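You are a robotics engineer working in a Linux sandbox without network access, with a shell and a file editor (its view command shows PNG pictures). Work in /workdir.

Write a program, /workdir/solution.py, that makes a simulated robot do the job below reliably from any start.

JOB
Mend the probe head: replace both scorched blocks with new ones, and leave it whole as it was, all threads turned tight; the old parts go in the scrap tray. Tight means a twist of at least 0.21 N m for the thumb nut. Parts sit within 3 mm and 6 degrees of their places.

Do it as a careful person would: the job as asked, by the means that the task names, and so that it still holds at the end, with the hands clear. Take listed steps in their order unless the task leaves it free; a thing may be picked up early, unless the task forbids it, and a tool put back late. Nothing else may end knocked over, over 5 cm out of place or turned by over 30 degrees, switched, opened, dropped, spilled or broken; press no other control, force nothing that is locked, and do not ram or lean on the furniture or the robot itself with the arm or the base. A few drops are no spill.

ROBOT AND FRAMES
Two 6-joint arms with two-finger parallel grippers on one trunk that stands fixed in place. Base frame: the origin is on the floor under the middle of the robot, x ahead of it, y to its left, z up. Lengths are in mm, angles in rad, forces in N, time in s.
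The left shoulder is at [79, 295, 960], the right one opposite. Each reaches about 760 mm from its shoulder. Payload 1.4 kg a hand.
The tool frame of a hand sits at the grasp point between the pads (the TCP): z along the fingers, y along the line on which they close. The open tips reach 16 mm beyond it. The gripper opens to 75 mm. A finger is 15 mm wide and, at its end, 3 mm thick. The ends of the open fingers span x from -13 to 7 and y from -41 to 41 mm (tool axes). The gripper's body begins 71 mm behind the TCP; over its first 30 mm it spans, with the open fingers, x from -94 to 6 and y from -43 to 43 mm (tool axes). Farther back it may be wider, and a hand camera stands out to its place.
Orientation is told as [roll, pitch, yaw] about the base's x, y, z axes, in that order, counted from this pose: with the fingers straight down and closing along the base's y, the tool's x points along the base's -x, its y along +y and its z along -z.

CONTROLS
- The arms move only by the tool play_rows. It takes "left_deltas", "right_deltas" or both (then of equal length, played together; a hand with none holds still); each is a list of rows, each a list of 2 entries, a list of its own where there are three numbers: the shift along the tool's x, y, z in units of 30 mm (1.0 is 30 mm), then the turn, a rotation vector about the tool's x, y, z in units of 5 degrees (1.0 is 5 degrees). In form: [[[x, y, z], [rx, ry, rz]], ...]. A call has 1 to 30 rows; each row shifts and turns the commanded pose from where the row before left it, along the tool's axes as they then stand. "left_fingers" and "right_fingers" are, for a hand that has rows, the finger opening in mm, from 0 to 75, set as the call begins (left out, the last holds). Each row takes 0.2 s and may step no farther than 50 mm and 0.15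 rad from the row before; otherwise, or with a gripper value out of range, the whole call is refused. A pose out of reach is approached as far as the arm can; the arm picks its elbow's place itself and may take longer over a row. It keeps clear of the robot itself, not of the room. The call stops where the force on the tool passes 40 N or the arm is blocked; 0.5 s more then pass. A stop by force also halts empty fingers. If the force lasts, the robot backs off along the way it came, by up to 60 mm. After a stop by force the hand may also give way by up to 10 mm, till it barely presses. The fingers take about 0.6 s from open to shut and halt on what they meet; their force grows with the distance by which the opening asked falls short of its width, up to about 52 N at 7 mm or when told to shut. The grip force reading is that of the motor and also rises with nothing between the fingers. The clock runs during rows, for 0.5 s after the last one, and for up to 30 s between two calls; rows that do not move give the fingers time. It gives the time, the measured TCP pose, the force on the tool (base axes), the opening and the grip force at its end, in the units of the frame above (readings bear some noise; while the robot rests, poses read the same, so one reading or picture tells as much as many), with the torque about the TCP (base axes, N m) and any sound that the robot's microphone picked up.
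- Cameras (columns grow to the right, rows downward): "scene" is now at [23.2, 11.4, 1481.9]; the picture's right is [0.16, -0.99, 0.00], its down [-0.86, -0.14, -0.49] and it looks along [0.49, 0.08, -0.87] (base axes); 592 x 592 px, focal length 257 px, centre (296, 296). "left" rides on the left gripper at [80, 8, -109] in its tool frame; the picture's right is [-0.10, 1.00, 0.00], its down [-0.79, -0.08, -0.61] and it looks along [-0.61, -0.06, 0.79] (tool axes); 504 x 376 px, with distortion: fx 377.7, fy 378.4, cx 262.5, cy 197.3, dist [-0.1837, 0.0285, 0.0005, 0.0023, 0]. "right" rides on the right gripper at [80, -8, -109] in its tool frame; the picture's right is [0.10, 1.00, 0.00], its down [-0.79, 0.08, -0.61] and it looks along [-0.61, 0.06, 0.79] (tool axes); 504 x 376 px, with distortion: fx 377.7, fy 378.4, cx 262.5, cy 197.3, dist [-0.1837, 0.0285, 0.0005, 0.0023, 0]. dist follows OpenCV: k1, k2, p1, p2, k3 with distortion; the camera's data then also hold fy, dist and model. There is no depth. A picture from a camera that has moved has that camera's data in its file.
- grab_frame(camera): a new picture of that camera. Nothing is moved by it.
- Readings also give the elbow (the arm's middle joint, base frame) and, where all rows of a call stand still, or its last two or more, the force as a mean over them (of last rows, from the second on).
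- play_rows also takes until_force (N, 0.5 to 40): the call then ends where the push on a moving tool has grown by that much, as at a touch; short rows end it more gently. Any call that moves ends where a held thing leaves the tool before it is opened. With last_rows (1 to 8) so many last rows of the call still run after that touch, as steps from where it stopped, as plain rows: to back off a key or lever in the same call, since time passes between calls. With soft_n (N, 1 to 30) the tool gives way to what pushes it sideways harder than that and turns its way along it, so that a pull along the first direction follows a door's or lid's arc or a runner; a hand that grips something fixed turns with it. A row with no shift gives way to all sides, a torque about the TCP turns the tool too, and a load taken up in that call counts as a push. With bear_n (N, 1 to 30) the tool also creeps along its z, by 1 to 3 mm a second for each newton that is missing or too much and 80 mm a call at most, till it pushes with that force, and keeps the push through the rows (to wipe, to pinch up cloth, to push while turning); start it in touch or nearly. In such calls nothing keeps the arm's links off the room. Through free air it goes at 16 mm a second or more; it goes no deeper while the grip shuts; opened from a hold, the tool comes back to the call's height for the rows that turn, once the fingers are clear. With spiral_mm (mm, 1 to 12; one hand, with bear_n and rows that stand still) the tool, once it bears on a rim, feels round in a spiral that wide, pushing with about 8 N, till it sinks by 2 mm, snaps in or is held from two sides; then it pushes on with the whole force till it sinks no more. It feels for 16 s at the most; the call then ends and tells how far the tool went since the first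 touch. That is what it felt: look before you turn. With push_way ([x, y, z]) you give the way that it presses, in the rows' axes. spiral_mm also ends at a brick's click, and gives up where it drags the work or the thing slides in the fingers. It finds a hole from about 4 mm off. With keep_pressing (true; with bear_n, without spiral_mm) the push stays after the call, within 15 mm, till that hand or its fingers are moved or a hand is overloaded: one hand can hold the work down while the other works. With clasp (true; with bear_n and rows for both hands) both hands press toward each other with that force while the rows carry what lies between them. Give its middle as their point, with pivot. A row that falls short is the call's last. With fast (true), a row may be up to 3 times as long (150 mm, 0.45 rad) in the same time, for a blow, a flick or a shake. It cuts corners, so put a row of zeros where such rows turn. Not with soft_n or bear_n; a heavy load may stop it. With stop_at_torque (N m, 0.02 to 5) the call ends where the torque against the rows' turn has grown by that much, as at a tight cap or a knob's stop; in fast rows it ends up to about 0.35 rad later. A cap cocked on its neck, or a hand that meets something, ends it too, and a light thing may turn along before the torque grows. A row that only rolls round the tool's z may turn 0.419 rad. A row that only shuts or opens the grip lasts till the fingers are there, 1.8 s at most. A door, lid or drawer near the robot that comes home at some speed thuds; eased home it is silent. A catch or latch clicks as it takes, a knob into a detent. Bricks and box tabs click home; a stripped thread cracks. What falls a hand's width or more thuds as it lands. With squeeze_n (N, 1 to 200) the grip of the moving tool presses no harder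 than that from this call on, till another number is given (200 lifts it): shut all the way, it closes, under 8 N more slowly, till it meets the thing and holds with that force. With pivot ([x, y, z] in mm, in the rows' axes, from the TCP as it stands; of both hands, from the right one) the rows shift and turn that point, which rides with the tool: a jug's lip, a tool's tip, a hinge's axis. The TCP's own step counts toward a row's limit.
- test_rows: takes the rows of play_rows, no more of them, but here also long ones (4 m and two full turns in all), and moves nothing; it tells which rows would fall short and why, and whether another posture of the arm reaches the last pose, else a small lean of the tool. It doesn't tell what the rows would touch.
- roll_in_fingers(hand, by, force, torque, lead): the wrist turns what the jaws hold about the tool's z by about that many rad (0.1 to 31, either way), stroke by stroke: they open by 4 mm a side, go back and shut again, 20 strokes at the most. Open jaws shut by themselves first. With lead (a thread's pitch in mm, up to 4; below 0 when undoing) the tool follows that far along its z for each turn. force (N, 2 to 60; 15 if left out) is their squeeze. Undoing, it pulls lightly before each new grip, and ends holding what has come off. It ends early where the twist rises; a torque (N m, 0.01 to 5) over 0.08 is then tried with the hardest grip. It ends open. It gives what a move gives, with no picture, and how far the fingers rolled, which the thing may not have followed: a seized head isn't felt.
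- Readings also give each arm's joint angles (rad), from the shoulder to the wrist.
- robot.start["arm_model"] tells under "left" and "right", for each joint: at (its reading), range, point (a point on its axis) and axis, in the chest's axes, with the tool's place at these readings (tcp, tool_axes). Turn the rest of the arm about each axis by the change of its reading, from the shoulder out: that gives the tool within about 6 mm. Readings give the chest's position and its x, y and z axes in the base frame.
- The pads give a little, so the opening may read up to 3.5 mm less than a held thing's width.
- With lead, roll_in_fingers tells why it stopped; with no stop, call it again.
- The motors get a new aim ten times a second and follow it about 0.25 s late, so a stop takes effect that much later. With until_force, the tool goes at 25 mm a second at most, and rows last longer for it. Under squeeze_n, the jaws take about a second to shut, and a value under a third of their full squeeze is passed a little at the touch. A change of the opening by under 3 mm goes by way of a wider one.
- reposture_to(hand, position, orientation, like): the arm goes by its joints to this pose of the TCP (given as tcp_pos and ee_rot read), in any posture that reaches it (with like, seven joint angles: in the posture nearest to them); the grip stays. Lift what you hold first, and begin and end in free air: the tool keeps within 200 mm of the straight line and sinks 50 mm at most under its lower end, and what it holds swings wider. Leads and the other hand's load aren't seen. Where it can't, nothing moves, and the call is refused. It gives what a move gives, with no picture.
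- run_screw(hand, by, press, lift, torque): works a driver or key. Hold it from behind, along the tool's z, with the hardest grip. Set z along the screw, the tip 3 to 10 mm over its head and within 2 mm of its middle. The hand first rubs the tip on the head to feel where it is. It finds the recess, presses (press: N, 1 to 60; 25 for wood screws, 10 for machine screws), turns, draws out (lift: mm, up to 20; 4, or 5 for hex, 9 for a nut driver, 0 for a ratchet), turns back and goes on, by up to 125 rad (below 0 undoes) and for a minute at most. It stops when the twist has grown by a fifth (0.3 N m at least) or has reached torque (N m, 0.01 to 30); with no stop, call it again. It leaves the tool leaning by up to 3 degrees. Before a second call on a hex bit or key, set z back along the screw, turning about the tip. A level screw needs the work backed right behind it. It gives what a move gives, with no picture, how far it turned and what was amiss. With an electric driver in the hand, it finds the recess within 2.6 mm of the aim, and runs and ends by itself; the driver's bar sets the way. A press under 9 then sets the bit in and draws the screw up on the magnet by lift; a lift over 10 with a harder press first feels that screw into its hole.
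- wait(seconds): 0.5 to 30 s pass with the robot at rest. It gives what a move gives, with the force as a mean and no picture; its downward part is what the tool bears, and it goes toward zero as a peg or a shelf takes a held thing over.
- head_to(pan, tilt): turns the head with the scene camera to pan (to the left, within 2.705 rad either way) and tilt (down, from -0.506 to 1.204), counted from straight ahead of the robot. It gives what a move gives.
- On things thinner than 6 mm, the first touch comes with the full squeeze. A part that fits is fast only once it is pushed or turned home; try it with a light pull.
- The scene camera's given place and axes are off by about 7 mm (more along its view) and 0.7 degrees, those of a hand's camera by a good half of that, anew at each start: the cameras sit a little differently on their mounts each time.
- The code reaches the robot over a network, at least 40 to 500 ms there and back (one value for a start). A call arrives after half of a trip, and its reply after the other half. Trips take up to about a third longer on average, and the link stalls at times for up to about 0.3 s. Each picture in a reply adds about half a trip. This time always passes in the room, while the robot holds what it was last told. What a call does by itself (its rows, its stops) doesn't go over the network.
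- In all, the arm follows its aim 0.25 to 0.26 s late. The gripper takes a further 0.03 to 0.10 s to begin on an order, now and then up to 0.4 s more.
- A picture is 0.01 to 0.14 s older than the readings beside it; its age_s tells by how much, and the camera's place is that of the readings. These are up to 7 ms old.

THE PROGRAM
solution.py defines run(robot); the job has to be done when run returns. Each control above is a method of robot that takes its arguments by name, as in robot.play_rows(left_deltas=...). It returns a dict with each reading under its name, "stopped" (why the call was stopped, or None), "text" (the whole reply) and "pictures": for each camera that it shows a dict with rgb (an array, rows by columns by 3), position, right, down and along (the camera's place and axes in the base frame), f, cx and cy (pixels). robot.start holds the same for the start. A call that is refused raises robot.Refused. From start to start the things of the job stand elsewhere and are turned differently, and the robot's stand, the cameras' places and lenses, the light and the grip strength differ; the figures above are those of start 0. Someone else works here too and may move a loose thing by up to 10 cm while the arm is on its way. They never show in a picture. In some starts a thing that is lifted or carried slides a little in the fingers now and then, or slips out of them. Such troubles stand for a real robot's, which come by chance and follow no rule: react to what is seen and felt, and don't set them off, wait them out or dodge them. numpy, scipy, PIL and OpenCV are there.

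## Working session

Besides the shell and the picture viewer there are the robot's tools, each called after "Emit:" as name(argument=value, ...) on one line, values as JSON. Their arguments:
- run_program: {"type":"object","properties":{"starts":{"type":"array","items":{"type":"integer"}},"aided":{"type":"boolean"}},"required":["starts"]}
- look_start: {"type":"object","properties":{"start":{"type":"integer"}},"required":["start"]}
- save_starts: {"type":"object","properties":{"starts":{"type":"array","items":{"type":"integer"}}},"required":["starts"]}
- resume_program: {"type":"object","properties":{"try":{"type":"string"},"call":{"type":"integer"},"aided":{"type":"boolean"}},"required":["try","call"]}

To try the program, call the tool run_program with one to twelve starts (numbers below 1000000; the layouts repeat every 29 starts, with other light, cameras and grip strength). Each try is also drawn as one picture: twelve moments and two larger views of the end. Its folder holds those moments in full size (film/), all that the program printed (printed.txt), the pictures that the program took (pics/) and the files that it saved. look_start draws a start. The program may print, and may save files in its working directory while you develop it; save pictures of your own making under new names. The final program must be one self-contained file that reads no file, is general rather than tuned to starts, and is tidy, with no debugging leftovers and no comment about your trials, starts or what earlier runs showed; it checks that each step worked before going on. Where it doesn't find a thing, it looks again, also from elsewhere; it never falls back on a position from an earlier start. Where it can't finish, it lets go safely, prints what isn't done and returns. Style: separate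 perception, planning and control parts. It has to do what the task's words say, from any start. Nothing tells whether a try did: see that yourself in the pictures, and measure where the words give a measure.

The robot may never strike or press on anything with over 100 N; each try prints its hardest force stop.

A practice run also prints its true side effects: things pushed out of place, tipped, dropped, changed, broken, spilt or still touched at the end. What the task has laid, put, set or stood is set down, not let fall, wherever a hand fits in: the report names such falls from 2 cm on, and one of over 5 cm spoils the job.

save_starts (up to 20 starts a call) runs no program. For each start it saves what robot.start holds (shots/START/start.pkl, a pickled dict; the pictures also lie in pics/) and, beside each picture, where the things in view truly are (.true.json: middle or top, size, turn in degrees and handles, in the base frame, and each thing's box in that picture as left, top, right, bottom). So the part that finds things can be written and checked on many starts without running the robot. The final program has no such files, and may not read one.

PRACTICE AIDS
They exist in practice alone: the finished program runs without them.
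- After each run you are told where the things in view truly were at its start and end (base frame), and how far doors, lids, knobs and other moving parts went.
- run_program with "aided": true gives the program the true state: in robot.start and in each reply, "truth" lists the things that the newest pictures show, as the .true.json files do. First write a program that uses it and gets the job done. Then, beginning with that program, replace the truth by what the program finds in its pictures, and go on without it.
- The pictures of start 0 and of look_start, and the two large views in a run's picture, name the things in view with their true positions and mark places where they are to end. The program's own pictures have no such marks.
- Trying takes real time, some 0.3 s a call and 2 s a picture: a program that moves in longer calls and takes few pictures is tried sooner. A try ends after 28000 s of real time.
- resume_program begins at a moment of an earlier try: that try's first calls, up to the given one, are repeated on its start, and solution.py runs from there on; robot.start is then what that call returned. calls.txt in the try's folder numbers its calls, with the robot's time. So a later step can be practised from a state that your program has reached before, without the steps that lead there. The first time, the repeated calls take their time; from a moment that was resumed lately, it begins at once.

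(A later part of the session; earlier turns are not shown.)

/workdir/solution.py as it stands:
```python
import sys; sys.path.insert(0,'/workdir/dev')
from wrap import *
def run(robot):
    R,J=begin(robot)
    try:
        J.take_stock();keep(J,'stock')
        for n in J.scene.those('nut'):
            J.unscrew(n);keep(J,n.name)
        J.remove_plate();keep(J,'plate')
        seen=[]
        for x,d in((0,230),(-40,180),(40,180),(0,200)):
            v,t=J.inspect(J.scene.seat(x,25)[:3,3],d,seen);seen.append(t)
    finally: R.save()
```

```bash
cd /workdir; cat src/i_skills.py src/j_job.py
```

```text
# =============================================================================
# Control, part 2: going places and looking
# =============================================================================


class Looker:
    """The two arms and the head camera, with what they have found out about the bench."""

    def __init__(self, robot):
        self.link = Link(robot)
        self.arms = {side: Arm(self.link, side) for side in ("left", "right")}
        self.models = [arm.model for arm in self.arms.values()]
        self.scene = None

    def draw_in(self, arm, swing=PARK_SWING):
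        """Parks an arm before anything is known: straight back toward its shoulder, then round."""
        outward = arm.where()[:2, 3] - arm.model.linkage.shoulder[:2]
        now = math.atan2(outward[1], outward[0]) * math.copysign(1, arm.model.linkage.shoulder[1])
        back, parked = park_pose(arm.model, now), park_pose(arm.model, swing)
        stop = arm.follow(np.concatenate([sweep(arm.model, arm.where(), back), sweep(arm.model, back, parked)]))
        if stop:
            raise Trouble(f"the {arm.side} arm could not be drawn in: {stop}")
        arm.parked = swing == PARK_SWING

    def park(self, arm):
        if not arm.parked:
            self.go(arm, park_pose(arm.model))
            arm.parked = True

    def travel(self, arm, goal, fingers=None):
        for other in self.arms.values():
            if other is not arm:
                self.park(other)
        self.go(arm, goal, fingers)

    def go(self, arm, goal, fingers=None):
        space = Space(arm.model, self.scene, max(arm.opening(), fingers or 0), arm.load, arm.hold)
        way = space.route(arm.where(), goal, 24 if arm.load else 36)
        if way is None:
            raise Trouble(f"there is no free way for the {arm.side} hand")
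        arm.anchor()
        self.check(arm, arm.follow(way, fingers=fingers))

    def check(self, arm, stop):
        if arm.load and not arm.holds():
            part, arm.load = arm.load, None
            part.place, part.state = arm.where() @ arm.hold, "lost"
            raise Trouble(f"the {part.name} slipped out of the fingers")
        if stop:
            raise Trouble(f"the {arm.side} hand was stopped: {stop}")

    def overview(self, pan, tilt=1.0):
        """A view of the head camera, with the robot's own mount masked."""
        self.link.call("head_to", pan=float(pan), tilt=float(tilt))
        picture = self.link.picture("scene")
        view = View(picture, picture.given_pose)
        mask = np.zeros(picture.hidden.shape, np.uint8)
        cv2.fillPoly(mask, [view.pixels(ring(170, 830, 897) + [80, 0, 0])[0].astype(np.int32)], 1)
        picture.hidden = mask > 0
        return view

    def survey(self):
        """Finds the head, the trays, the leaflet and the bare bench, with the arms in two places if need be."""
        views = []
        for swing, pans in ((PARK_SWING, (0.0,)), (-45 * DEG, (0.0, -0.7, 0.7)), (PARK_SWING, (-0.7, 0.7))):
            for arm in self.arms.values():
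                self.draw_in(arm, swing)
            for pan in pans:
                views.append(self.overview(pan))
                if self.read_overviews(views):
                    break
            if self.read_overviews(views[-1:]):
                break
        for arm in self.arms.values():
            if not arm.parked:
                self.draw_in(arm)
        if self.scene is None or len(self.scene.trays) < 2:
            raise Trouble("the probe head or a tray is not to be seen")

    def read_overviews(self, views):
        """Adds to the scene what the views show. Tells whether everything has been found."""
        if self.scene is None:
            head = find_head(views[-1])
            if head is None:
                return False
            self.scene = Scene(head)
        else:
            views = views[-1:]
        scene = self.scene
        for view in views:
            scene.bench.add(view)
            for colour in TRAYS.keys() - scene.trays.keys():
                fit = find_tray(view, colour, scene.head[:3, 3])
                if fit:
                    scene.trays[colour] = on_bench(fit.place)
            if scene.leaflet is None:
                scene.leaflet = find_leaflet(view, scene.head)
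        return len(scene.trays) == 2 and scene.leaflet is not None

    def look(self, arm, without=None):
        """A view of a hand's camera. Where it shows the head, the hand's pose is corrected by it."""
        picture, scene = arm.picture(), self.scene
        shape = scene.landmark(without)
        if arm.load:
            shape.add(arm.load.form.shape, inverse(scene.head) @ arm.where() @ arm.hold, only_hiding=True)
        hint = None if arm.calibrated else find_head(View(picture, arm.camera()))
        fixed = arm.fix_on(picture, shape, scene.head, hint)
        view = View(picture, arm.camera())
        view.fixed = fixed
        return view

    def view_pose(self, models, point, distance, unlike=()):
        """The best arm and pose from which to see a point, turned away from some earlier poses."""
        choices = []
        for model in models:
            tools, costs = viewpoints(model, self.scene, point, distance)
            for other in unlike:
                costs = costs + np.maximum(1.6 - np.linalg.norm(tools[:, :3, :3] - other[:3, :3], axis=(1, 2)), 0) * 2
            costs = costs + self.effort(model.side, tools)
            choices.append((costs.min(), model.side, tools[costs.argmin()]))
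        cost, side, tool = min(choices, key=lambda choice: choice[0])
        if not np.isfinite(cost):
            raise Trouble("no hand can get a view of that place")
        return self.arms[side], tool

    def effort(self, side, tools):
        """A small cost for the way that a hand has to go."""
        arm = self.arms[side]
        joints = arm.model.linkage.solve(tools)[0]
        return 0.25 * np.abs(joints - arm.joints()).max(axis=-1) + 0.3 * arm.parked

    def calibrate(self, arm):
        """Lets a hand find itself by two pictures of the head, before it first goes near anything."""
        seen, fixes = [], 0
        while not arm.calibrated:
            if len(seen) == 5:
                raise Trouble(f"the {arm.side} camera does not find the head")
            point = self.scene.head[:3, 3] + UP * 30
            seen.append(self.view_pose([arm.model], point, 230 if fixes else 290, seen)[1])
            self.travel(arm, seen[-1], FULL_OPENING)
            fixes += self.look(arm).fixed
            arm.calibrated = fixes == 2

    def inspect(self, point, distance=240, unlike=(), without=None):
        """Goes and looks at a point with the hand that suits best. Gives the view and that hand's pose."""
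        arm = self.view_pose(self.models, point, distance, unlike)[0]
        self.calibrate(arm)
        tool = self.view_pose([arm.model], point, distance, unlike)[1]
        self.travel(arm, tool, FULL_OPENING)
        return self.look(arm, without), tool

    def see_tray(self, colour, view):
        """Renews a tray's pose from a view. Tells whether the view shows it."""
        place = self.scene.trays[colour]
        fit = fit_tray(view, colour, place) or find_tray(view, colour, place[:3, 3])
        if fit:
            self.scene.trays[colour] = on_bench(fit.place)
        return bool(fit)

    def see_part(self, part, view):
        """Renews a loose part's pose from a view, also if it has been moved. Tells whether the view shows it."""
        scene = self.scene
        others = scene.obstacles(part)
        fit = fit_resting(view, part.form, part.place, others)
        if fit is None and part.state != "fitted":
            known = [other.place[:2, 3] for other in scene.those(part.kind, "fitted", "loose", "scrapped")
                     if other is not part]
            fits = [each for each in find_resting(view, part.form, scene.floor_at, others)
                    if all(np.linalg.norm(each.place[:2, 3] - point) > 15 for point in known)]
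            fit = min(fits, key=lambda each: np.linalg.norm(each.place[:2, 3] - part.place[:2, 3]), default=None)
        if fit:
            part.place = upright(fit.place[:3, 3], yaw_of(fit.place))
        return bool(fit)

    def search(self, part):
        """Looks for a part round the place where it last was."""
        middle = np.r_[part.place[:2, 3], BENCH_Z + 15]
        around = np.column_stack([circle(110, sides=6), np.zeros(6)])
        seen = []
        for offset in [np.zeros(3), np.zeros(3), *around]:
            try:
                view, tool = self.inspect(middle + offset, 280, seen[:1] if len(seen) == 1 else ())
            except Trouble as trouble:
                print(f"while looking for the {part.name}: {trouble}")
                continue
            seen.append(tool)
            if self.see_part(part, view):
                part.state = "loose"
                return
        raise Trouble(f"the {part.name} is not to be found")


# =============================================================================
# Control, part 3: handling the parts
# =============================================================================


class Handler(Looker):
    """Picks parts up, puts them down, and fits them to the head."""

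    def choose_grip(self, part, targets, models, **limits):
        return best_hop(models, self.scene, part, targets, lambda grip: self.effort(grip.side, grip.tool), **limits)

    def pick(self, part, targets, models=None, **limits):
        """Takes a part with a grip that suits one of the targets. Gives the arm, or None if there is no such grip."""
        looked_from = None
        for _ in range(6):
            grip = self.choose_grip(part, targets(), models or self.models, **limits)
            if grip is None:
                return None
            arm = self.arms[grip.side]
            if not arm.calibrated:
                self.calibrate(arm)
                continue
            if looked_from is not None and near_each_other(looked_from, grip.tool):
                self.take(arm, part, grip)
                return arm
            self.travel(arm, standoff(grip.tool, 36), grip.opening)
            view = self.look(arm, part)
            looked_from = grip.tool
            if not self.see_part(part, view):
                if part.state == "fitted":
                    raise Trouble(f"the {part.name} is not seen in its place")
                part.state = "lost"
                raise Trouble(f"the {part.name} is no longer where it was")
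        raise Trouble(f"no grip on the {part.name} could be settled on")

    def take(self, arm, part, grip):
        """From just above a part: goes down round it, grips it and lifts it clear."""
        above = shifted(grip.tool, UP * (part.form.height - part.form.middle[2] + 4))
        self.check(arm, arm.move(above, fingers=grip.opening))
        arm.settle(above, 1.2, 1.0 * DEG, 2, 3.0)
        stop = arm.nudge(UP * (grip.tool[2, 3] - arm.where()[2, 3] - 0.5), 8, until_force=14)
        if stop or arm.where()[2, 3] > grip.tool[2, 3] + 4:
            arm.move(above)
            raise Trouble(f"the fingers met something on their way down to the {part.name}")
        arm.settle(grip.tool, 1.5, 1.2 * DEG, 2, 0.7)
        arm.set_fingers(0)
        if not grip.width - 4.5 < arm.opening() < grip.opening - 1 + 2 * bool(grip.skew):
            found = arm.opening()
            arm.set_fingers(grip.opening)
            arm.move(above)
            raise Trouble(f"the fingers closed to {found:.0f} mm, which is not the {part.name}")
        self.grasped(arm, part, grip.width)
        self.lift(arm, 24 if part.seat is not None else 18)

    def grasped(self, arm, part, width):
        hold = inverse(arm.where()) @ part.place
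        hold[1, 3] -= apply(hold, part.form.middle)[1]
        arm.load, arm.hold, arm.width = part, squared(hold), width
        part.state, part.secure = "held", False

    def lift(self, arm, height):
        self.check(arm, arm.nudge(UP * height, 6))
        if arm.lag()[2] > 6:
            raise Trouble(f"the {arm.load.name} does not come up")

    def measure_hold(self, arm, view):
        hold = fit_held(view, arm.load.form, arm.where(), arm.hold)
        if hold is not None:
            arm.hold = hold
        return hold is not None

    def let_go(self, arm, state, rise=26):
        part = arm.load
        part.place, part.state = arm.where() @ arm.hold, state
        arm.load = None
        arm.set_fingers(arm.opening() + 9)
        arm.nudge(UP * rise, 9)
        arm.anchor()

    def put_down(self, arm, targets, is_free, state="loose"):
        """Sets the held part down on the best of the targets that a look shows to be free."""
        part = arm.load
        for _ in range(5):
            place = best_target(arm.model, self.scene, part, arm.hold, arm.width, targets())[0]
            if place is None:
                break
            self.travel(arm, shifted(place, UP * 18) @ inverse(arm.hold))
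            view = self.look(arm)
            self.measure_hold(arm, view)
            if not is_free(view, place):
                continue
            tool = place @ inverse(arm.hold)
            self.check(arm, arm.move(shifted(tool, UP * 5), 8))
            self.check(arm, arm.nudge(UP * (tool[2, 3] - arm.where()[2, 3] - 2.5), 4))
            self.let_go(arm, state)
            part.place = upright([*part.place[:2, 3], place[2, 3]], yaw_of(part.place))
            return
        raise Trouble(f"there is no place to set the {part.name} down")

    def bench_spots(self, part, near):
        if part.kind == "plate":
            return self.scene.free_spots(*PLATE_SIZE[:2], np.array([0, 15, -15, 35, -35, 60, -60, 90]) * DEG
                                         + math.pi * (part.place[:3, 0] @ self.scene.head[:3, 0] < 0), near)
        return self.scene.free_spots(36, 36, np.arange(0, 360, 30) * DEG, near)

    def set_aside(self, arm, near):
        """Stands the held part on the bare bench."""
        part = arm.load

        def is_bare(view, place):
            points = apply(place, ring(*part.form.size[:2] + 10, 0, 6))
            screen = Shape().add(part.form.shape, arm.where() @ arm.hold).add(self.scene.obstacles())
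            bare, shown = view.share("bench", points[~screen.hides(view.camera[:3, 3], points, -2)].reshape(-1, 3))
            if bare < 0.7 and shown > 0.2:
                self.scene.bench.block(place[:3, 3], 20)
            return bare >= 0.7 or not shown > 0.2

        self.put_down(arm, lambda: self.bench_spots(part, near), is_bare)

    def align(self, arm, place, heights=(14, 4)):
        """Holds the part just above a pose on the head, by what the camera shows of the part and of the head."""
        self.travel(arm, shifted(place, UP * heights[0]) @ inverse(arm.hold))
        for height in heights[1:] + heights[-1:]:
            view = self.look(arm)
            if not view.fixed:
                raise Trouble("the camera does not find the head under the hand")
            self.measure_hold(arm, view)
            arm.settle(shifted(place, UP * height) @ inverse(arm.hold), 0.5, 0.4 * DEG, 5, 1.5)
            self.check(arm, None)

    def height_of_load(self, arm):
        return (arm.where() @ arm.hold)[2, 3]

    def circle_round(self, arm, radius, swing=0.0):
        """Leads the command once round a small circle, swinging it to and fro about the upright."""
        angles = np.linspace(0, 2 * math.pi, 11)
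        changes = np.zeros((len(angles) + 1, 6))
        changes[:-1, 0], changes[:-1, 1], changes[:-1, 5] = radius * np.cos(angles), radius * np.sin(angles), \
            swing * np.sin(2 * angles)
        self.check(arm, arm.play(corrected(np.tile(arm.command, (len(changes), 1, 1)), changes)))

    def press_in(self, arm, seat, rim, swing):
        """Lowers the aligned part over a rim onto its seat, feeling round where it catches. Tells whether it sank."""
        sunk = seat[2, 3] + 2.0
        self.check(arm, arm.nudge(UP * (rim - 5.5 - self.height_of_load(arm)), 2.5))
        for radius in (2.0, 3.5, 5.0, 7.0, None):
            if arm.lag()[2] > -3.0:
                drop = seat[2, 3] - 3 - self.height_of_load(arm) - arm.lag()[2]
                self.check(arm, arm.nudge(UP * max(drop, -7), 2.5))
                if drop < -7 and arm.lag()[2] > -3.0:
                    self.check(arm, arm.nudge(UP * (drop + 7), 2.5))
            if self.height_of_load(arm) < sunk:
                return True
            if radius:
                self.check(arm, arm.nudge(UP * min(0, -arm.lag()[2] - 4) * -1 * 0))
                self.circle_round(arm, radius, swing * radius)
        return False


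# =============================================================================
# Control, part 4: the thumb nuts
# =============================================================================

STROKE_GRIP, LEAD = 20.0, PITCH / (2 * math.pi)


class Fitter(Handler):
    """Turns the thumb nuts, stroke by stroke about their studs."""

    def ready_strokes(self, nut):
        strokes = plan_strokes(self.models, self.scene, nut)
        if strokes is None:
            raise Trouble(f"no hand can turn the {nut.name}")
        arm = self.arms[strokes.side]
        self.calibrate(arm)
        return arm, plan_strokes([arm.model], self.scene, nut) or strokes

    def swing(self, arm, strokes, bottom, start, end, rise, fingers, **options):
        """Sets the fingers, then turns the hand about the nut from one yaw to another."""
        step = min(0.4, 24 / (240 * math.sin(strokes.tilt) + 1))
        shares = np.linspace(0, 1, math.ceil(abs(end - start) / step) + 1)[1:]
        way = strokes.tool(bottom + np.outer(shares, UP * rise), start + shares * (end - start))
        return arm.follow(way, 1, 0.42, fingers=fingers, fast=True, **options)

    def straddle(self, arm, strokes, nut, yaws):
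        """Looks at the nut from each of the yaws, and goes down round it at the last. Gives its underside."""
        for yaw in yaws:
            self.travel(arm, standoff(strokes.tool(nut.place[:3, 3], yaw), 24), STROKE_OPENING)
            view = self.look(arm, nut)
        rise = nut_rise(view, nut.seat, nut.place[2, 3] - nut.seat[2, 3])
        if rise is None:
            nut.state = "lost"
            raise Trouble(f"the {nut.name} is not on its stud")
        nut.place = shifted(nut.seat, UP * rise * (not nut.secure))
        tool = strokes.tool(nut.place[:3, 3], yaws[-1])
        self.check(arm, arm.move(shifted(tool, UP * 14), 12))
        self.check(arm, arm.move(tool, 7, until_force=14))
        arm.settle(tool, 1.2, 1.0 * DEG, 3)
        return nut.place[:3, 3].copy()

    def comes_up(self, arm):
        """Pulls lightly at the gripped nut. If it holds, the pull is taken back."""
        pulled = 0.0
        for step, limit in ((5.5, 3.0), (7.0, 4.0)):
            before = arm.lag()[2]
            stop = arm.nudge(UP * step, 4)
            pulled += step
            if stop:
                return False
            if arm.lag()[2] - max(before, 0) * (pulled == step) > limit:
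                arm.nudge(-UP * pulled, 6)
                return False
        return True

    def unscrew(self, nut):
        """Turns a nut off its stud and stands it on the bench."""
        arm, strokes = self.ready_strokes(nut)
        low, high = strokes.low, strokes.high
        bottom = self.straddle(arm, strokes, nut, (high, (low + high) / 2, low))
        nut.secure = False
        rise, top = LEAD * (high - low), self.scene.head[2, 3] + THREAD_TOP
        for _ in range(math.ceil(13 * PITCH / rise)):
            self.check(arm, self.swing(arm, strokes, bottom, low, high, rise, STROKE_GRIP))
            if arm.opening() < 24:
                raise Trouble(f"the fingers have lost the {nut.name}")
            bottom[2] = min(bottom[2] + rise, top + 0.5)
            nut.place = upright(bottom)
            if bottom[2] > top - 1.3 * PITCH:
                hold = inverse(arm.where()) @ nut.place
                if self.comes_up(arm):
                    nut.place = arm.where() @ hold
                    self.grasped(arm, nut, nut.form.size[0])
                    return self.set_aside(arm, nut.seat[:3, 3])
            self.check(arm, self.swing(arm, strokes, bottom, high, low, 0, STROKE_OPENING))
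            arm.anchor()
        raise Trouble(f"the {nut.name} does not come off")
# =============================================================================
# The job
# =============================================================================


class Job(Fitter):

    def take_stock(self):
        self.survey()
        scene = self.scene

        def fitted(name, kind, x, height):
            return Part(name, kind, scene.seat(x, height), scene.seat(x, height))

        scene.parts = [fitted(f"{end} nut", "nut", x, NUT_SEAT) for end, x in zip(("left", "right"), STUD_X)]
        scene.parts.append(fitted("guard plate", "plate", 0, PLATE_SEAT))
        for number, x in enumerate(SOCKET_X, 1):
            scene.parts.append(fitted(f"block {number}", "new", x, BLOCK_SEAT))
            scene.parts[-1].secure = False

    def remove_plate(self):
        plate = self.scene.those("plate")[0]
        near = plate.seat[:3, 3]
        arm = self.pick(plate, lambda: self.bench_spots(plate, near))
        if arm is None:
            raise Trouble("no hand can take the guard plate")
        self.set_aside(arm, near)
```

```bash
cd /workdir; cat dev/wrap.py dev/mock.py dev/dl.py dev/mont.py
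```

```text
"""dev wrapper helpers: recording, tracing, checkpoints"""
from dl import *
import dl,traceback
from rec import extra
class Rec:
    def __init__(s,r,offset=0): s.r=r;s.start=r.start;s.Refused=r.Refused;s.log=[('start',{},r.start)];s.offset=offset;s.notes={}
    def n(s): return s.offset+len(s.log)-1
    def __getattr__(s,n):
        def f(**k):
            o=getattr(s.r,n)(**k);s.log.append((n,k,o));return o
        return f
    def save(s): pickle.dump(s.log,open('log.pkl','wb'));pickle.dump(s.notes,open('notes.pkl','wb'));TR.flush()
TR=open('trace.txt','w')
def tr(*a): print(*a,file=TR)
def caller():
    return '<'.join(f.name for f in traceback.extract_stack()[::-1] if '/src/' in f.filename and f.name not in('<lambda>',))[:70]
_play=Arm.play
def play(a,commands,fingers=None,**k):
    r=_play(a,commands,fingers,**k);o=a.link.readings;lag=a.lag();W=a.where()
    J=a.link.robot.job;H=inverse(J.scene.head) if J.scene else np.eye(4)
    ld='' if not a.load else 'load %s'%(H@W@a.hold)[:3,3].round(1)
    tr(f'[{a.link.robot.n()}] t={o["clock"]} {a.side[0]} {caller()} n={len(commands)} f={fingers} tcp',(H@W)[:3,3].round(1),'lag',lag[:3].round(1),(lag[3:]/DEG).round(1),'F',o[a.side+'_ft_force'],'Tz',o[a.side+'_torque'][2],'w',a.opening(),ld,r or '')
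    return r
Arm.play=play
_look=Looker.look
def look(J,arm,without=None):
    before=arm.where();v=_look(J,arm,without);R=J.link.robot;d=difference(arm.where(),before)
    tr(f'[{R.n()}] LOOK {arm.side[0]} {caller()} fixed={v.fixed}',d[:3].round(1),(d[3:]/DEG).round(2))
    R.notes[R.n()]=dict(side=arm.side,camera=v.camera,tool=arm.where(),tic=arm.tool_in_camera,opening=arm.opening(),load=arm.load and arm.load.kind,hold=arm.hold,head=J.scene.head,parts=[(p.name,p.kind,p.state,p.place.copy(),p.secure) for p in J.scene.parts],trays=dict(J.scene.trays),i=len(R.log)-1)
    return v
Looker.look=look
def keep(J,name):
    R=J.link.robot;J.link.robot=None;rd=J.link.readings;J.link.readings={k:v for k,v in rd.items() if k not in('pictures',)}
    pickle.dump((J,R.n()),open(f'ck_{R.n()}.pkl','wb'));J.link.robot=R;J.link.readings=rd
    tr('CHECKPOINT',name,'call',R.n())
def begin(robot,ck=None):
    if ck is None:
        R=Rec(robot);J=Job(R)
    else:
        J,n=pickle.load(open(ck,'rb'));R=Rec(robot,n);J.link.robot=R
    R.job=J
    return R,J
"""crude offline stand-in for the robot: kinematics, painter's renderer, toy contact. For logic errors only."""
from plan1 import *
RGB=dict(orange=(190,112,38),brass=(150,112,32),beige=(135,130,100),grey=(90,90,90),blue=(30,72,130),bench=(48,74,93),green=(30,82,43),red=(120,30,28),dark=(30,29,28),white=(150,150,145))
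def prism_faces(outline,lo,hi,col):
    o=np.asarray(outline,float);n=len(o);F=[(np.column_stack([o,[hi]*n]),col),(np.column_stack([o,[lo]*n])[::-1],col)]
    for a,b in zip(o,np.roll(o,-1,0)): F.append((np.array([[*a,lo],[*b,lo],[*b,hi],[*a,hi]]),col))
    return F
def flat(o,z,col): return [(np.column_stack([o,[z]*len(o)]),col)]
def faces(kind):
    if kind=='nut': return [prism_faces(circle(14.8,sides=12),0,17,'brass'),flat(circle(4.3),17.01,'dark')]
    if kind=='plate': return [prism_faces(rectangle(224,52),0,8,'orange')]+[flat(rectangle(25.6,13.6,x),8.01,'dark') for x in SOCKET_X]+[flat(circle(4.4,x),8.01,'dark') for x in STUD_X]
    c='blue' if kind=='new' else 'dark'
    return [prism_faces(rectangle(22,14),0,7.5,c),prism_faces(rectangle(30,24),7.5,23.5,c)]+[prism_faces(rectangle(1.5,1.5,x,y),23.5,38,'brass') for x in(-9,-3,3,9) for y in(-3.5,3.5)]
class Refused(Exception): pass
class Mock:
    Refused=Refused
    def __init__(s,start,seed=0,events=None):
        s.d=pickle.load(open(f'/workdir/shots/{start}/start.pkl','rb'));s.S=scene_of(start);s.rng=np.random.default_rng(seed)
        if 'green' not in s.S.trays:
            a,b=[p.place[:3,3] for p in s.S.those('new','loose')];s.S.trays['green']=upright([*((a+b)/2)[:2],720],math.atan2(*(a-b)[1::-1])+math.pi/2)
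        s.M={m.side:m for m in models_of(start)};s.t=0;s.events=events;s.pan=(0,1.0);s.ncalls=0;s.npics=0
        for m in s.M.values(): m.weights=s.rng.normal(size=len(m.weights))*0.8;m.weights[-6:]*=.3
        s.cmd={h:readpose(s.d,h) for h in s.M};s.cur=dict(s.cmd);s.w={h:75. for h in s.M};s.held={h:None for h in s.M};s.T={h:0. for h in s.M}
        s.cam={h:inverse(s.cmd[h])@Picture(s.d['pictures'][h]).given_pose for h in s.M}
        s.camerr={h:pose(s.rng.normal(size=3)*[2,2,4]) for h in s.M}
        for p in s.S.parts: p.thread=p.kind=='nut';p.over=12.
        s.start={**s.d,**s.reply()};s.start['pictures']=s.d['pictures']
    def true(s,h,read=None):
        read=s.cur[h] if read is None else read
        return corrected(read,s.M[h].features(s.M[h].linkage.solve(read)[0])@s.M[h].weights)
    def reply(s,stop=None,text=''):
        o=dict(stopped=stop,text=text,clock=round(s.t,1),pictures={})
        for h in s.M:
            T=s.cur[h];q=s.M[h].linkage.solve(T)[0]
            o.update({h+'_tcp_pos':T[:3,3].round(1).tolist(),h+'_ee_rot':Rotation.from_matrix(T[:3,:3]@FINGERS_DOWN).as_euler('xyz').tolist(),h+'_joint angles':np.insert(q,2,0).tolist(),h+'_gripper_width':round(s.w[h],1),h+'_ft_force':(difference(T,s.cmd[h])[:3]*2.3).round(1).tolist(),h+'_torque':[0,0,s.T[h]],h+'_grasp_force':52.*bool(s.held[h])})
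        return o
    def head_to(s,pan,tilt): s.pan=(pan,tilt);s.t+=1;return s.reply()
    def wait(s,seconds): s.t+=seconds;return s.reply()
    def floor(s,p):
        L=apply(inverse(s.S.head),p.place[:3,3])
        if abs(L[0])<118 and abs(L[1])<50:
            if p.kind=='plate': return 720+(33 if np.hypot(*L[:2])<1.5 else 51)
            if p.kind=='nut': return 720+(49.4 if np.hypot(abs(L[0])-94,L[1])<1.5 else 51)
            return 720+(8 if np.hypot(np.abs(L[0]-np.array(SOCKET_X)).min(),L[1])<1.5 else 15)
        return 720+s.S.floor_at(p.place[:3,3])
    def drop(s,h):
        p=s.held[h][0];s.held[h]=None
        if not p.thread:
            z=s.floor(p)
            if p.place[2,3]-z>3: print('MOCK fall',p.name,round(p.place[2,3]-z,1))
            p.place=upright([*p.place[:2,3],z],yaw_of(p.place))
    def play_rows(s,**k):
        h='left' if 'left_deltas' in k else 'right';rows=k[h+'_deltas'];f=k.get(h+'_fingers');s.ncalls+=1
        if not 1<=len(rows)<=30: raise Refused('rows')
        m=3 if k.get('fast') else 1
        for a,b in rows:
            if np.linalg.norm(a)*30>50*m or np.linalg.norm(b)*5*DEG>.15*m: raise Refused(f'step {np.linalg.norm(a)*30:.0f} {np.linalg.norm(b)*5*DEG:.2f}')
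        if s.events: s.events(s,h)
        s.t+=.7;s.T[h]=0
        if f is not None:
            if s.held[h] and f>s.w[h]+1: s.drop(h)
            if not s.held[h]:
                T=s.true(h);old=s.w[h];s.w[h]=f
                for p in s.S.parts:
                    L=inverse(T)@p.place;c=apply(L,p.form.middle);wd=28.5 if p.kind=='nut' else p.form.size[np.abs(L[1,:3]).argmax()]
                    if np.abs(c-PAD)[[0,2]].max()<11 and abs(c[1])<(old-wd)/2+2 and f<wd<old+1:
                        if p.state=='fitted' and abs(c[1])>3: print('MOCK off-centre grip',p.name,c)
                        L[1,3]-=c[1];s.held[h]=[p,squared(L)];s.w[h]=wd-1;break
        for a,b in rows:
            s.t+=.2;c=s.cmd[h]@pose(np.array(a)*30,turn(np.array(b)*5*DEG))
            if s.M[h].linkage.solve(c)[1]<-.01: s.cmd[h]=s.cur[h];return s.reply(None,'out of reach')
            s.cmd[h]=c;s.cur[h]=c;T=s.true(h)
            if s.held[h]:
                p,L=s.held[h];P=T@L
                if p.thread:
                    d=wrap(yaw_of(P)-yaw_of(p.place));z=p.place[2,3];stud=p.place[:2,3]
                    if d>0 and p.over>0: p.over-=d/DEG
                    else: z+=d*PITCH/2/math.pi
                    if z<761: p.over=max(p.over,0)+(761-z)/PITCH*360;z=761
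                    p.place=upright([*stud,z],yaw_of(P));s.T[h]=max(0,p.over)*.035*(d<0)
                    if np.linalg.norm(P[:2,3]-stud)>4: print('MOCK nut strain',P[:2,3]-stud)
                    s.cur[h]=shifted(c,UP*(z-P[2,3])*.7)
                    if z>769.3: p.thread=False
                    if s.T[h]>k.get('stop_at_torque',9): s.cmd[h]=s.cur[h];return s.reply('the torque grew by the amount asked')
                else:
                    old=p.place;p.place=P;z=s.floor(p)
                    if old[2,3]<z-1: z=old[2,3] if P[2,3]<old[2,3] else -1;z=min(z,s.floor(Part('',p.kind,old)))
                    if P[2,3]<z:
                        s.cur[h]=shifted(c,UP*(z-P[2,3])*.7);p.place=shifted(P,UP*(z-P[2,3]))
                        if p.kind=='nut' and abs(z-769.4)<.01 and wrap(yaw_of(P)-yaw_of(old))<-.05: p.thread=True;p.over=0;p.place=upright([*min((n.seat[:2,3] for n in s.S.those('nut')),key=lambda q:np.linalg.norm(q-P[:2,3])),769.2],yaw_of(P))
            S=s.S;keep=S.parts;S.parts=[q for q in keep if not(s.held[h] and q is s.held[h][0])]
            g=Space(s.M[h],S,s.w[h],s.held[h] and s.held[h][0]).gaps(T[None])[0];S.parts=keep
            if g<-2.5: print('MOCK touch',h,round(g,1),apply(inverse(S.head),T[:3,3]))
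        return s.reply()
    def grab_frame(s,camera):
        s.t+=.2;s.npics+=1;d=dict(s.d['pictures'][camera]);S=s.S
        if camera=='scene':
            A=spins(UP,s.pan[0])@spins([0,1,0],s.pan[1])@np.array([[0,0,1],[-1,0,0],[0,-1,0.]]);given=pose(d['position'],A);C=shifted(given,[4,-3,5])
        else: given=s.cur[camera]@s.cam[camera];C=s.true(camera)@s.cam[camera]@s.camerr[camera]
        d.update(position=given[:3,3],right=given[:3,0],down=given[:3,1],along=given[:3,2])
        pic=Picture(d);Ci=inverse(C);k=2;im=np.full((pic.height*k,pic.width*k,3),(110,108,100),np.uint8)
        def paint(group,P):
            for pts,col in group:
                W=apply(P,pts);n=unit(np.cross(W[1]-W[0],W[2]-W[1]))
                if n@(C[:3,3]-W[0])<=0: continue
                Q=apply(Ci,np.concatenate([np.linspace(a,b,int(np.linalg.norm(b-a)/15)+2) for a,b in zip(W,np.roll(W,-1,0))]))
                cv2.fillPoly(im,[((pic.project(Q)*k+(k-1)/2)*16).astype(np.int32)],tuple(float(c*(.62+.38*n[2]+.1*n[0])) for c in RGB[col]),cv2.LINE_8,4)
        for x in range(-900,470,137):
            for y in range(-200,400,150): paint(flat(rectangle(137,150,x+68.5,y+75),0,'bench'),S.head)
        lo,hi=np.r_[0,LEAFLET_FRONT],np.r_[0,LEAFLET_TOP];hf=np.array([210,0,0]);paint([(np.array([lo-hf,lo+hf,hi+hf,hi-hf]),'white')],S.leaflet)
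        for c,P in S.trays.items():
            l,w,hh=TRAY_SIZES[c];paint(prism_faces(rectangle(l,w),0,hh,c),P)
        for g in(prism_faces(rectangle(280,24),0,3,'grey'),prism_faces(rectangle(236,115,0,-7.5),0,5.7,'grey'),prism_faces(rectangle(236,100),6,15,'beige'),*[flat(rectangle(22.8,14.8,x),15.01,'grey') for x in SOCKET_X],*[prism_faces(circle(8,x),15,33,'grey')+prism_faces(circle(4,x),33,51,'grey') for x in STUD_X]): paint(g,S.head)
        for p in sorted(S.parts,key=lambda p:(round(p.place[2,3]/6),-np.linalg.norm(p.place[:3,3]-C[:3,3]))):
            for i,g in enumerate(faces(p.kind)):
                if not(i==0 and p.kind in('old','new') and abs(p.place[2,3]-728)<1): paint(g,p.place)
        if camera=='scene': paint(prism_faces(rectangle(300,800),870,893,'grey'),np.eye(4))
        else:
            for c,r in finger_polygons(camera,s.w[camera]):
                ring_=np.vstack([c,r,c[:1]]);Q=apply(Ci@s.true(camera),np.concatenate([np.linspace(a,b,6) for a,b in zip(ring_,ring_[1:])]))
                cv2.fillPoly(im,[((pic.project(Q)*k+(k-1)/2)*16).astype(np.int32)],RGB['dark'],cv2.LINE_8,4)
        im=cv2.resize(im,None,fx=1/k,fy=1/k,interpolation=cv2.INTER_AREA)
        d['rgb']=np.clip(im+s.rng.normal(size=im.shape)*1.5,0,255).astype(np.uint8)
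        return dict(stopped=None,text='taken',pictures={camera:d})
    def report(s):
        H=inverse(s.S.head);print('END t',round(s.t),'calls',s.ncalls,'pics',s.npics)
        for p in s.S.parts: print('  ',p.name,p.kind,(H@p.place)[:3,3].round(1),round(yaw_of(H@p.place)/DEG),p.thread and round(p.over*.035,2))
if __name__=='__main__':
    import os,importlib.util
    os.makedirs('/workdir/v/m',exist_ok=True);os.chdir('/workdir/v/m')
    sp=importlib.util.spec_from_file_location('sol','/workdir/solution.py');m=importlib.util.module_from_spec(sp);sp.loader.exec_module(m)
    for st in sys.argv[1:]:
        R=Mock(int(st));t0=time.time()
        try: m.run(R)
        finally: R.report();print('cpu',time.time()-t0)
"""dev loader: executes src parts in one namespace"""
import glob,pickle,sys,json,time
for _f in sorted(glob.glob('/workdir/src/[a-z]_*.py')):
    exec(compile(open(_f).read(),_f,'exec'))
sys.path.insert(0,'/workdir/dev')
from mont import mont
np.set_printoptions(suppress=True,precision=2,linewidth=170)
def readpose(o,h): return pose(o[h+'_tcp_pos'],Rotation.from_euler('xyz',o[h+'_ee_rot']).as_matrix()@FINGERS_DOWN)
def draw(pic,items,scale=2,gamma=0.7):
    im=(255*(pic.rgb[...,::-1]/255)**gamma).astype(np.uint8)
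    im=cv2.resize(im,None,fx=scale,fy=scale,interpolation=cv2.INTER_CUBIC)
    for shape,place,col in items:
        o=Outline(pic,shape,place)
        for p in o.pixels:
            cv2.circle(im,(int(((p[0]+.5)*scale-.5)*16),int(((p[1]+.5)*scale-.5)*16)),12,col,-1,cv2.LINE_AA,4)
    return im
def logpics(run):
    """(hand, picture data, last readings, truth)"""
    L=pickle.load(open(run+'/log.pkl','rb'));out=[];last=None
    for n,k,o in L:
        if 'left_tcp_pos' in o: last=o
        if n=='grab_frame': out.append((k['camera'],o['pictures'][k['camera']],last,o.get('truth')))
    return out
import sys,cv2,numpy as np
def mont(ims,cols,out,scale=1,labels=None):
    h=max(i.shape[0] for i in ims);w=max(i.shape[1] for i in ims)
    rows=(len(ims)+cols-1)//cols
    M=np.zeros((rows*h,cols*w,3),np.uint8)
    for k,i in enumerate(ims):
        i=i.copy()
        if labels: cv2.putText(i,str(labels[k]),(4,16),cv2.FONT_HERSHEY_SIMPLEX,0.5,(0,255,255),1)
        M[k//cols*h:k//cols*h+i.shape[0],k%cols*w:k%cols*w+i.shape[1]]=i
    if scale!=1: M=cv2.resize(M,None,fx=scale,fy=scale,interpolation=cv2.INTER_CUBIC if scale>1 else cv2.INTER_AREA)
    cv2.imwrite(out,M)
if __name__=='__main__':
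    out=sys.argv[1];cols=int(sys.argv[2]);sc=float(sys.argv[3])
    fs=sys.argv[4:]
    mont([cv2.imread(f) for f in fs],cols,out,sc,['/'.join(f.split('/')[-3:]).replace('/pics','')[-28:] for f in fs])
```

```bash
cd /workdir; ls runs/013_start0 runs/013_start0/pics | head -80; cut -c1-210 runs/013_start8/trace.txt | tail -50
```

```text
runs/013_start0:
calls.txt
ck_113.pkl
ck_129.pkl
ck_4.pkl
ck_54.pkl
film
film.png
log.pkl
notes.pkl
pics
printed.txt
solution.py
trace.txt

runs/013_start0/pics:
000_left.json
000_left.png
000_right.json
000_right.png
000_scene.json
000_scene.png
005_scene.json
005_scene.png
008_left.json
008_left.png
010_left.json
010_left.png
013_left.json
013_left.png
015_left.json
015_left.png
018_left.json
018_left.png
067_left.json
067_left.png
075_right.json
075_right.png
079_right.json
079_right.png
081_right.json
081_right.png
084_right.json
084_right.png
086_right.json
086_right.png
140_right.json
140_right.png
148_left.json
148_left.png
158_left.json
158_left.png
164_left.json
164_left.png
166_left.json
166_left.png
170_right.json
170_right.png
173_left.json
173_left.png
[77] t=201.1 l follow<swing<unscrew n=11 f=20.0 tcp [91.5 -6.7 66.6] lag [-0.2  1.7 -0.2] [ 0.2 -0.1  0.9] F [-4.7, 4.1, 0.7] Tz -0.07 w 26.9  
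[78] t=204.4 l follow<swing<unscrew n=11 f=41.0 tcp [90.2  4.2 66.8] lag [-1.6  1.1 -0.4] [ 0.   0.3 -0.4] F [-4.8, 2.0, -0.2] Tz 0.02 w 40.8  
[79] t=207.8 l follow<swing<unscrew n=11 f=20.0 tcp [91.6 -6.9 66.6] lag [-0.1  1.9  0.1] [ 0.2 -0.   1. ] F [-4.0, 4.6, 0.2] Tz -0.06 w 26.9  
[80] t=211.1 l follow<swing<unscrew n=11 f=41.0 tcp [90.8  4.3 67.6] lag [-2.1  1.4 -0.9] [-0.1  0.3 -0.1] F [-4.0, 0.7, 0.1] Tz 0.02 w 41.0  
[81] t=214.7 l follow<swing<unscrew n=11 f=20.0 tcp [91.8 -6.8 66.7] lag [-0.3  2.   0.3] [ 0.3 -0.   0.9] F [-5.0, 4.2, -0.2] Tz -0.04 w 26.9  
[82] t=218.1 l follow<swing<unscrew n=11 f=41.0 tcp [90.2  4.6 68.6] lag [-1.9  0.8 -1.6] [ 0.   0.4 -0.3] F [-5.2, 1.9, 1.0] Tz 0.05 w 41.0  
[83] t=221.5 l follow<swing<unscrew n=11 f=20.0 tcp [92.1 -7.1 67.8] lag [-0.3  2.4 -0.5] [0.2 0.3 0.6] F [-2.1, 4.0, 1.0] Tz -0.07 w 26.9  
[84] t=224.8 l follow<swing<unscrew n=11 f=41.0 tcp [89.9  4.1 67.8] lag [-1.3  1.  -0.4] [ 0.   0.3 -0.1] F [-5.6, 2.3, 0.6] Tz 0.05 w 40.8  
[85] t=228.2 l follow<swing<unscrew n=11 f=20.0 tcp [91.8 -7.  67.6] lag [-0.2  2.1  0. ] [0.3 0.2 0.9] F [-3.7, 3.1, -1.5] Tz -0.08 w 26.9  
[86] t=231.6 l follow<swing<unscrew n=11 f=41.0 tcp [90.2  3.6 68.4] lag [-1.2  1.5 -0.8] [ 0.   0.3 -0.4] F [-4.5, 2.4, 1.3] Tz 0.0 w 40.8  
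[87] t=234.9 l follow<swing<unscrew n=11 f=20.0 tcp [91.9 -6.6 68.1] lag [-0.5  1.9 -0.2] [0.3 0.2 1.1] F [0.6, 1.1, -3.4] Tz -0.05 w 26.9  
[88] t=238.3 l follow<swing<unscrew n=11 f=41.0 tcp [90.6  3.8 68.7] lag [-1.6  1.7 -0.8] [ 0.2  0.2 -0.2] F [-4.7, 1.7, 0.4] Tz 0.04 w 41.0  
[89] t=241.7 l follow<swing<unscrew n=11 f=20.0 tcp [92.1 -6.6 68.5] lag [-0.7  2.1 -0.2] [ 0.3 -0.   0.8] F [-4.1, 4.2, 0.1] Tz -0.12 w 26.9  
[90] t=245.1 l follow<swing<unscrew n=11 f=41.0 tcp [90.8  4.  69.4] lag [-1.9  1.7 -1.1] [-0.1  0.2 -0.1] F [1.6, -1.4, -0.2] Tz 0.05 w 41.0  
[91] t=248.5 l follow<swing<unscrew n=11 f=20.0 tcp [91.8 -6.7 67.5] lag [-0.5  1.9  1.2] [ 0.2 -0.4  0.8] F [-3.9, 3.7, -3.0] Tz -0.05 w 27.0  
[92] t=252.0 l follow<swing<unscrew n=11 f=41.0 tcp [90.3  4.2 70.4] lag [-1.7  1.1 -1.9] [ 0.   0.4 -0.2] F [-4.8, 0.8, 0.4] Tz 0.05 w 41.0  
[93] t=255.4 l follow<swing<unscrew n=11 f=20.0 tcp [92.1 -6.4 69.5] lag [-0.8  1.9 -0.6] [0.1 0.1 0.8] F [-4.5, 3.7, 0.2] Tz -0.06 w 26.9  
[94] t=259.0 l follow<swing<unscrew n=11 f=41.0 tcp [90.3  3.9 69.2] lag [-1.5  1.4 -0.4] [-0.2  0.3 -0.2] F [-5.2, 2.3, 0.5] Tz 0.04 w 41.0  
[95] t=262.4 l follow<swing<unscrew n=11 f=20.0 tcp [92.4 -6.  69.9] lag [-1.3  1.8 -0.7] [0.2 0.1 0.8] F [2.9, -2.0, 3.5] Tz -0.06 w 26.9  
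[96] t=265.8 l follow<swing<unscrew n=11 f=41.0 tcp [91.1  4.  69.9] lag [-2.1  1.8 -0.7] [0.  0.3 0.1] F [-5.4, 1.7, 0.3] Tz 0.02 w 41.0  
[97] t=269.1 l follow<swing<unscrew n=11 f=20.0 tcp [92.3 -6.4 69.5] lag [-1.  2. -0.] [0.4 0.1 0.7] F [-3.3, 3.9, -0.7] Tz -0.05 w 26.9  
[98] t=272.4 l follow<swing<unscrew n=11 f=41.0 tcp [90.6  3.8 70.2] lag [-1.6  1.6 -0.7] [-0.1  0.2  0.1] F [-4.9, 2.6, 0.0] Tz 0.09 w 41.0  
[99] t=276.2 l follow<swing<unscrew n=11 f=20.0 tcp [91.  -8.  66.2] lag [1.  2.5 3.8] [ 0.2 -0.4  0.7] F [-4.4, 4.5, -2.1] Tz -0.05 w 27.0  
[100] t=279.6 l follow<swing<unscrew n=11 f=41.0 tcp [91.2  4.4 70.8] lag [-2.5  1.6 -1. ] [-0.1  0.4 -0.2] F [-1.0, 0.2, 0.3] Tz 0.04 w 41.1  
[101] t=283.0 l follow<swing<unscrew n=11 f=20.0 tcp [91.7 -7.  70.1] lag [-0.2  2.1  0.1] [ 0.2 -0.   0.5] F [-3.4, 3.9, -0.9] Tz -0.1 w 26.9  
[102] t=286.6 l follow<swing<unscrew n=11 f=41.0 tcp [90.2  3.6 70.9] lag [-1.2  1.5 -0.7] [ 0.1  0.2 -0.1] F [-5.5, 1.7, 0.1] Tz 0.06 w 40.8  
[103] t=290.0 l follow<swing<unscrew n=11 f=20.0 tcp [92.1 -6.7 70.5] lag [-0.6  2.2 -0.1] [0.3 0.2 0.7] F [5.4, -3.1, 2.4] Tz -0.01 w 26.9  
[104] t=293.3 l follow<swing<unscrew n=11 f=41.0 tcp [90.9  3.2 71.6] lag [-1.3  2.2 -1.2] [0.  0.4 0.1] F [-4.0, 1.8, 0.8] Tz 0.02 w 40.8  
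[105] t=296.7 l follow<swing<unscrew n=11 f=20.0 tcp [92.2 -5.6 71.1] lag [-1.5  1.4 -0.5] [0.1 0.4 1. ] F [-4.3, 2.9, -1.3] Tz -0.07 w 26.9  
[106] t=298.1 l nudge<comes_up<unscrew n=2 f=None tcp [92.7 -5.9 72.4] lag [-1.6  2.   3.7] [0.1 0.2 0.8] F [-1.5, 3.5, -8.0] Tz -0.05 w 26.9  
[107] t=299.3 l nudge<comes_up<unscrew n=1 f=None tcp [92.6 -5.6 71.7] lag [-1.7  1.7 -1. ] [0.1 0.3 0.6] F [4.6, -2.4, 2.3] Tz -0.05 w 26.9  
[108] t=302.6 l follow<swing<unscrew n=11 f=41.0 tcp [89.9  4.1 72.3] lag [-1.2  0.9 -1.6] [-0.2  0.3  0.1] F [-6.4, 2.5, 1.0] Tz 0.03 w 40.8  
[109] t=305.9 l follow<swing<unscrew n=11 f=20.0 tcp [91.7 -6.8 71.5] lag [-0.3  1.9 -0.4] [ 0.1 -0.1  0.6] F [-3.7, 3.6, -0.4] Tz -0.05 w 26.9  
[110] t=307.4 l nudge<comes_up<unscrew n=2 f=None tcp [92.1 -7.1 73.1] lag [-0.4  2.4  3.5] [0.2 0.  0.5] F [0.5, 1.9, -6.1] Tz -0.03 w 26.9  
[111] t=308.6 l nudge<comes_up<unscrew n=1 f=None tcp [91.8 -7.3 72.3] lag [ 0.   2.4 -1.1] [0.1 0.  0.6] F [-2.5, 2.6, -0.1] Tz -0.04 w 26.9  
[112] t=312.0 l follow<swing<unscrew n=11 f=41.0 tcp [91.1  4.7 71.9] lag [-2.5  1.3 -0.9] [ 0.   0.3 -0.4] F [-5.4, 1.4, 1.1] Tz -0.03 w 40.8  
[113] t=315.4 l follow<swing<unscrew n=11 f=20.0 tcp [92.1 -6.5 71.6] lag [-0.7  2.  -0.2] [0.2 0.3 0.7] F [-3.5, 4.5, -0.9] Tz -0.08 w 26.9  
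[114] t=316.7 l nudge<comes_up<unscrew n=2 f=None tcp [92.5 -6.4 73.7] lag [-1.1  2.2  3.2] [0.3 0.2 0.6] F [-2.1, 3.4, -8.5] Tz -0.03 w 26.9  
[115] t=317.9 l nudge<comes_up<unscrew n=1 f=None tcp [92.1 -6.6 72.3] lag [-0.7  2.1 -0.9] [0.3 0.1 0.7] F [0.8, -0.8, -0.3] Tz -0.08 w 26.9  
[116] t=321.2 l follow<swing<unscrew n=11 f=41.0 tcp [90.2  3.  73.4] lag [-0.7  1.9 -2.1] [ 0.1  0.3 -0.3] F [-5.4, 1.8, 0.7] Tz 0.02 w 40.8  
[117] t=324.6 l follow<swing<unscrew n=11 f=20.0 tcp [92.1 -6.7 72.6] lag [-0.6  2.1 -0.9] [0.1 0.1 0.8] F [-0.4, 0.9, -0.7] Tz -0.09 w 26.9  
[118] t=326.0 l nudge<comes_up<unscrew n=2 f=None tcp [92.  -6.6 73.9] lag [-0.6  2.   3.3] [0.  0.3 0.6] F [0.6, 0.3, -1.2] Tz -0.05 w 26.9  
[119] t=327.3 l nudge<comes_up<unscrew n=1 f=None tcp [91.9 -6.8 72.5] lag [-0.4  2.  -0.8] [-0.   0.4  0.5] F [-0.8, 0.1, 2.3] Tz -0.06 w 26.9  
[120] t=330.6 l follow<swing<unscrew n=11 f=41.0 tcp [89.9  3.4 72.6] lag [-0.8  1.4 -0.8] [-0.1  0.3 -0.2] F [-6.1, 2.6, 0.6] Tz 0.01 w 41.0  
[121] t=334.0 l follow<swing<unscrew n=11 f=20.0 tcp [92.  -6.3 72.4] lag [-0.8  1.8 -0.3] [-0.   0.1  0.8] F [2.0, -1.3, 1.7] Tz -0.02 w 26.9  
[122] t=335.3 l nudge<comes_up<unscrew n=2 f=None tcp [91.5 -7.  75.1] lag [0.  1.9 2.5] [-0.2 -0.1  0.8] F [-0.9, 0.1, -0.8] Tz -0.02 w 26.9  
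[123] t=336.6 l nudge<comes_up<unscrew n=2 f=None tcp [90.4 -7.2 80.4] lag [0.9 1.2 4.3] [-0.5 -0.3  0.8] F [0.8, -0.7, -2.1] Tz -0.06 w 26.9  
[124] t=338.1 l nudge<comes_up<unscrew n=3 f=None tcp [89.8 -6.7 75.6] lag [ 1.   0.5 -3.4] [-0.6 -0.2  0.7] F [-3.4, 1.5, 3.5] Tz -0.05 w 26.9  
[125] t=341.5 l follow<swing<unscrew n=11 f=41.0 tcp [96.1  1.6 76.6] lag [-3.8  7.1 -4.9] [1.4 1.1 0.2] F [-4.0, 0.6, 1.1] Tz 0.08 w 40.8  
[126] t=344.9 l follow<swing<unscrew n=11 f=20.0 tcp [86.3 -3.2 71.5] lag [ 1.  -4.5  1.1] [-1.1 -0.1  0.5] F [-2.6, 3.6, 2.7] Tz -0.05 w 19.8  
```

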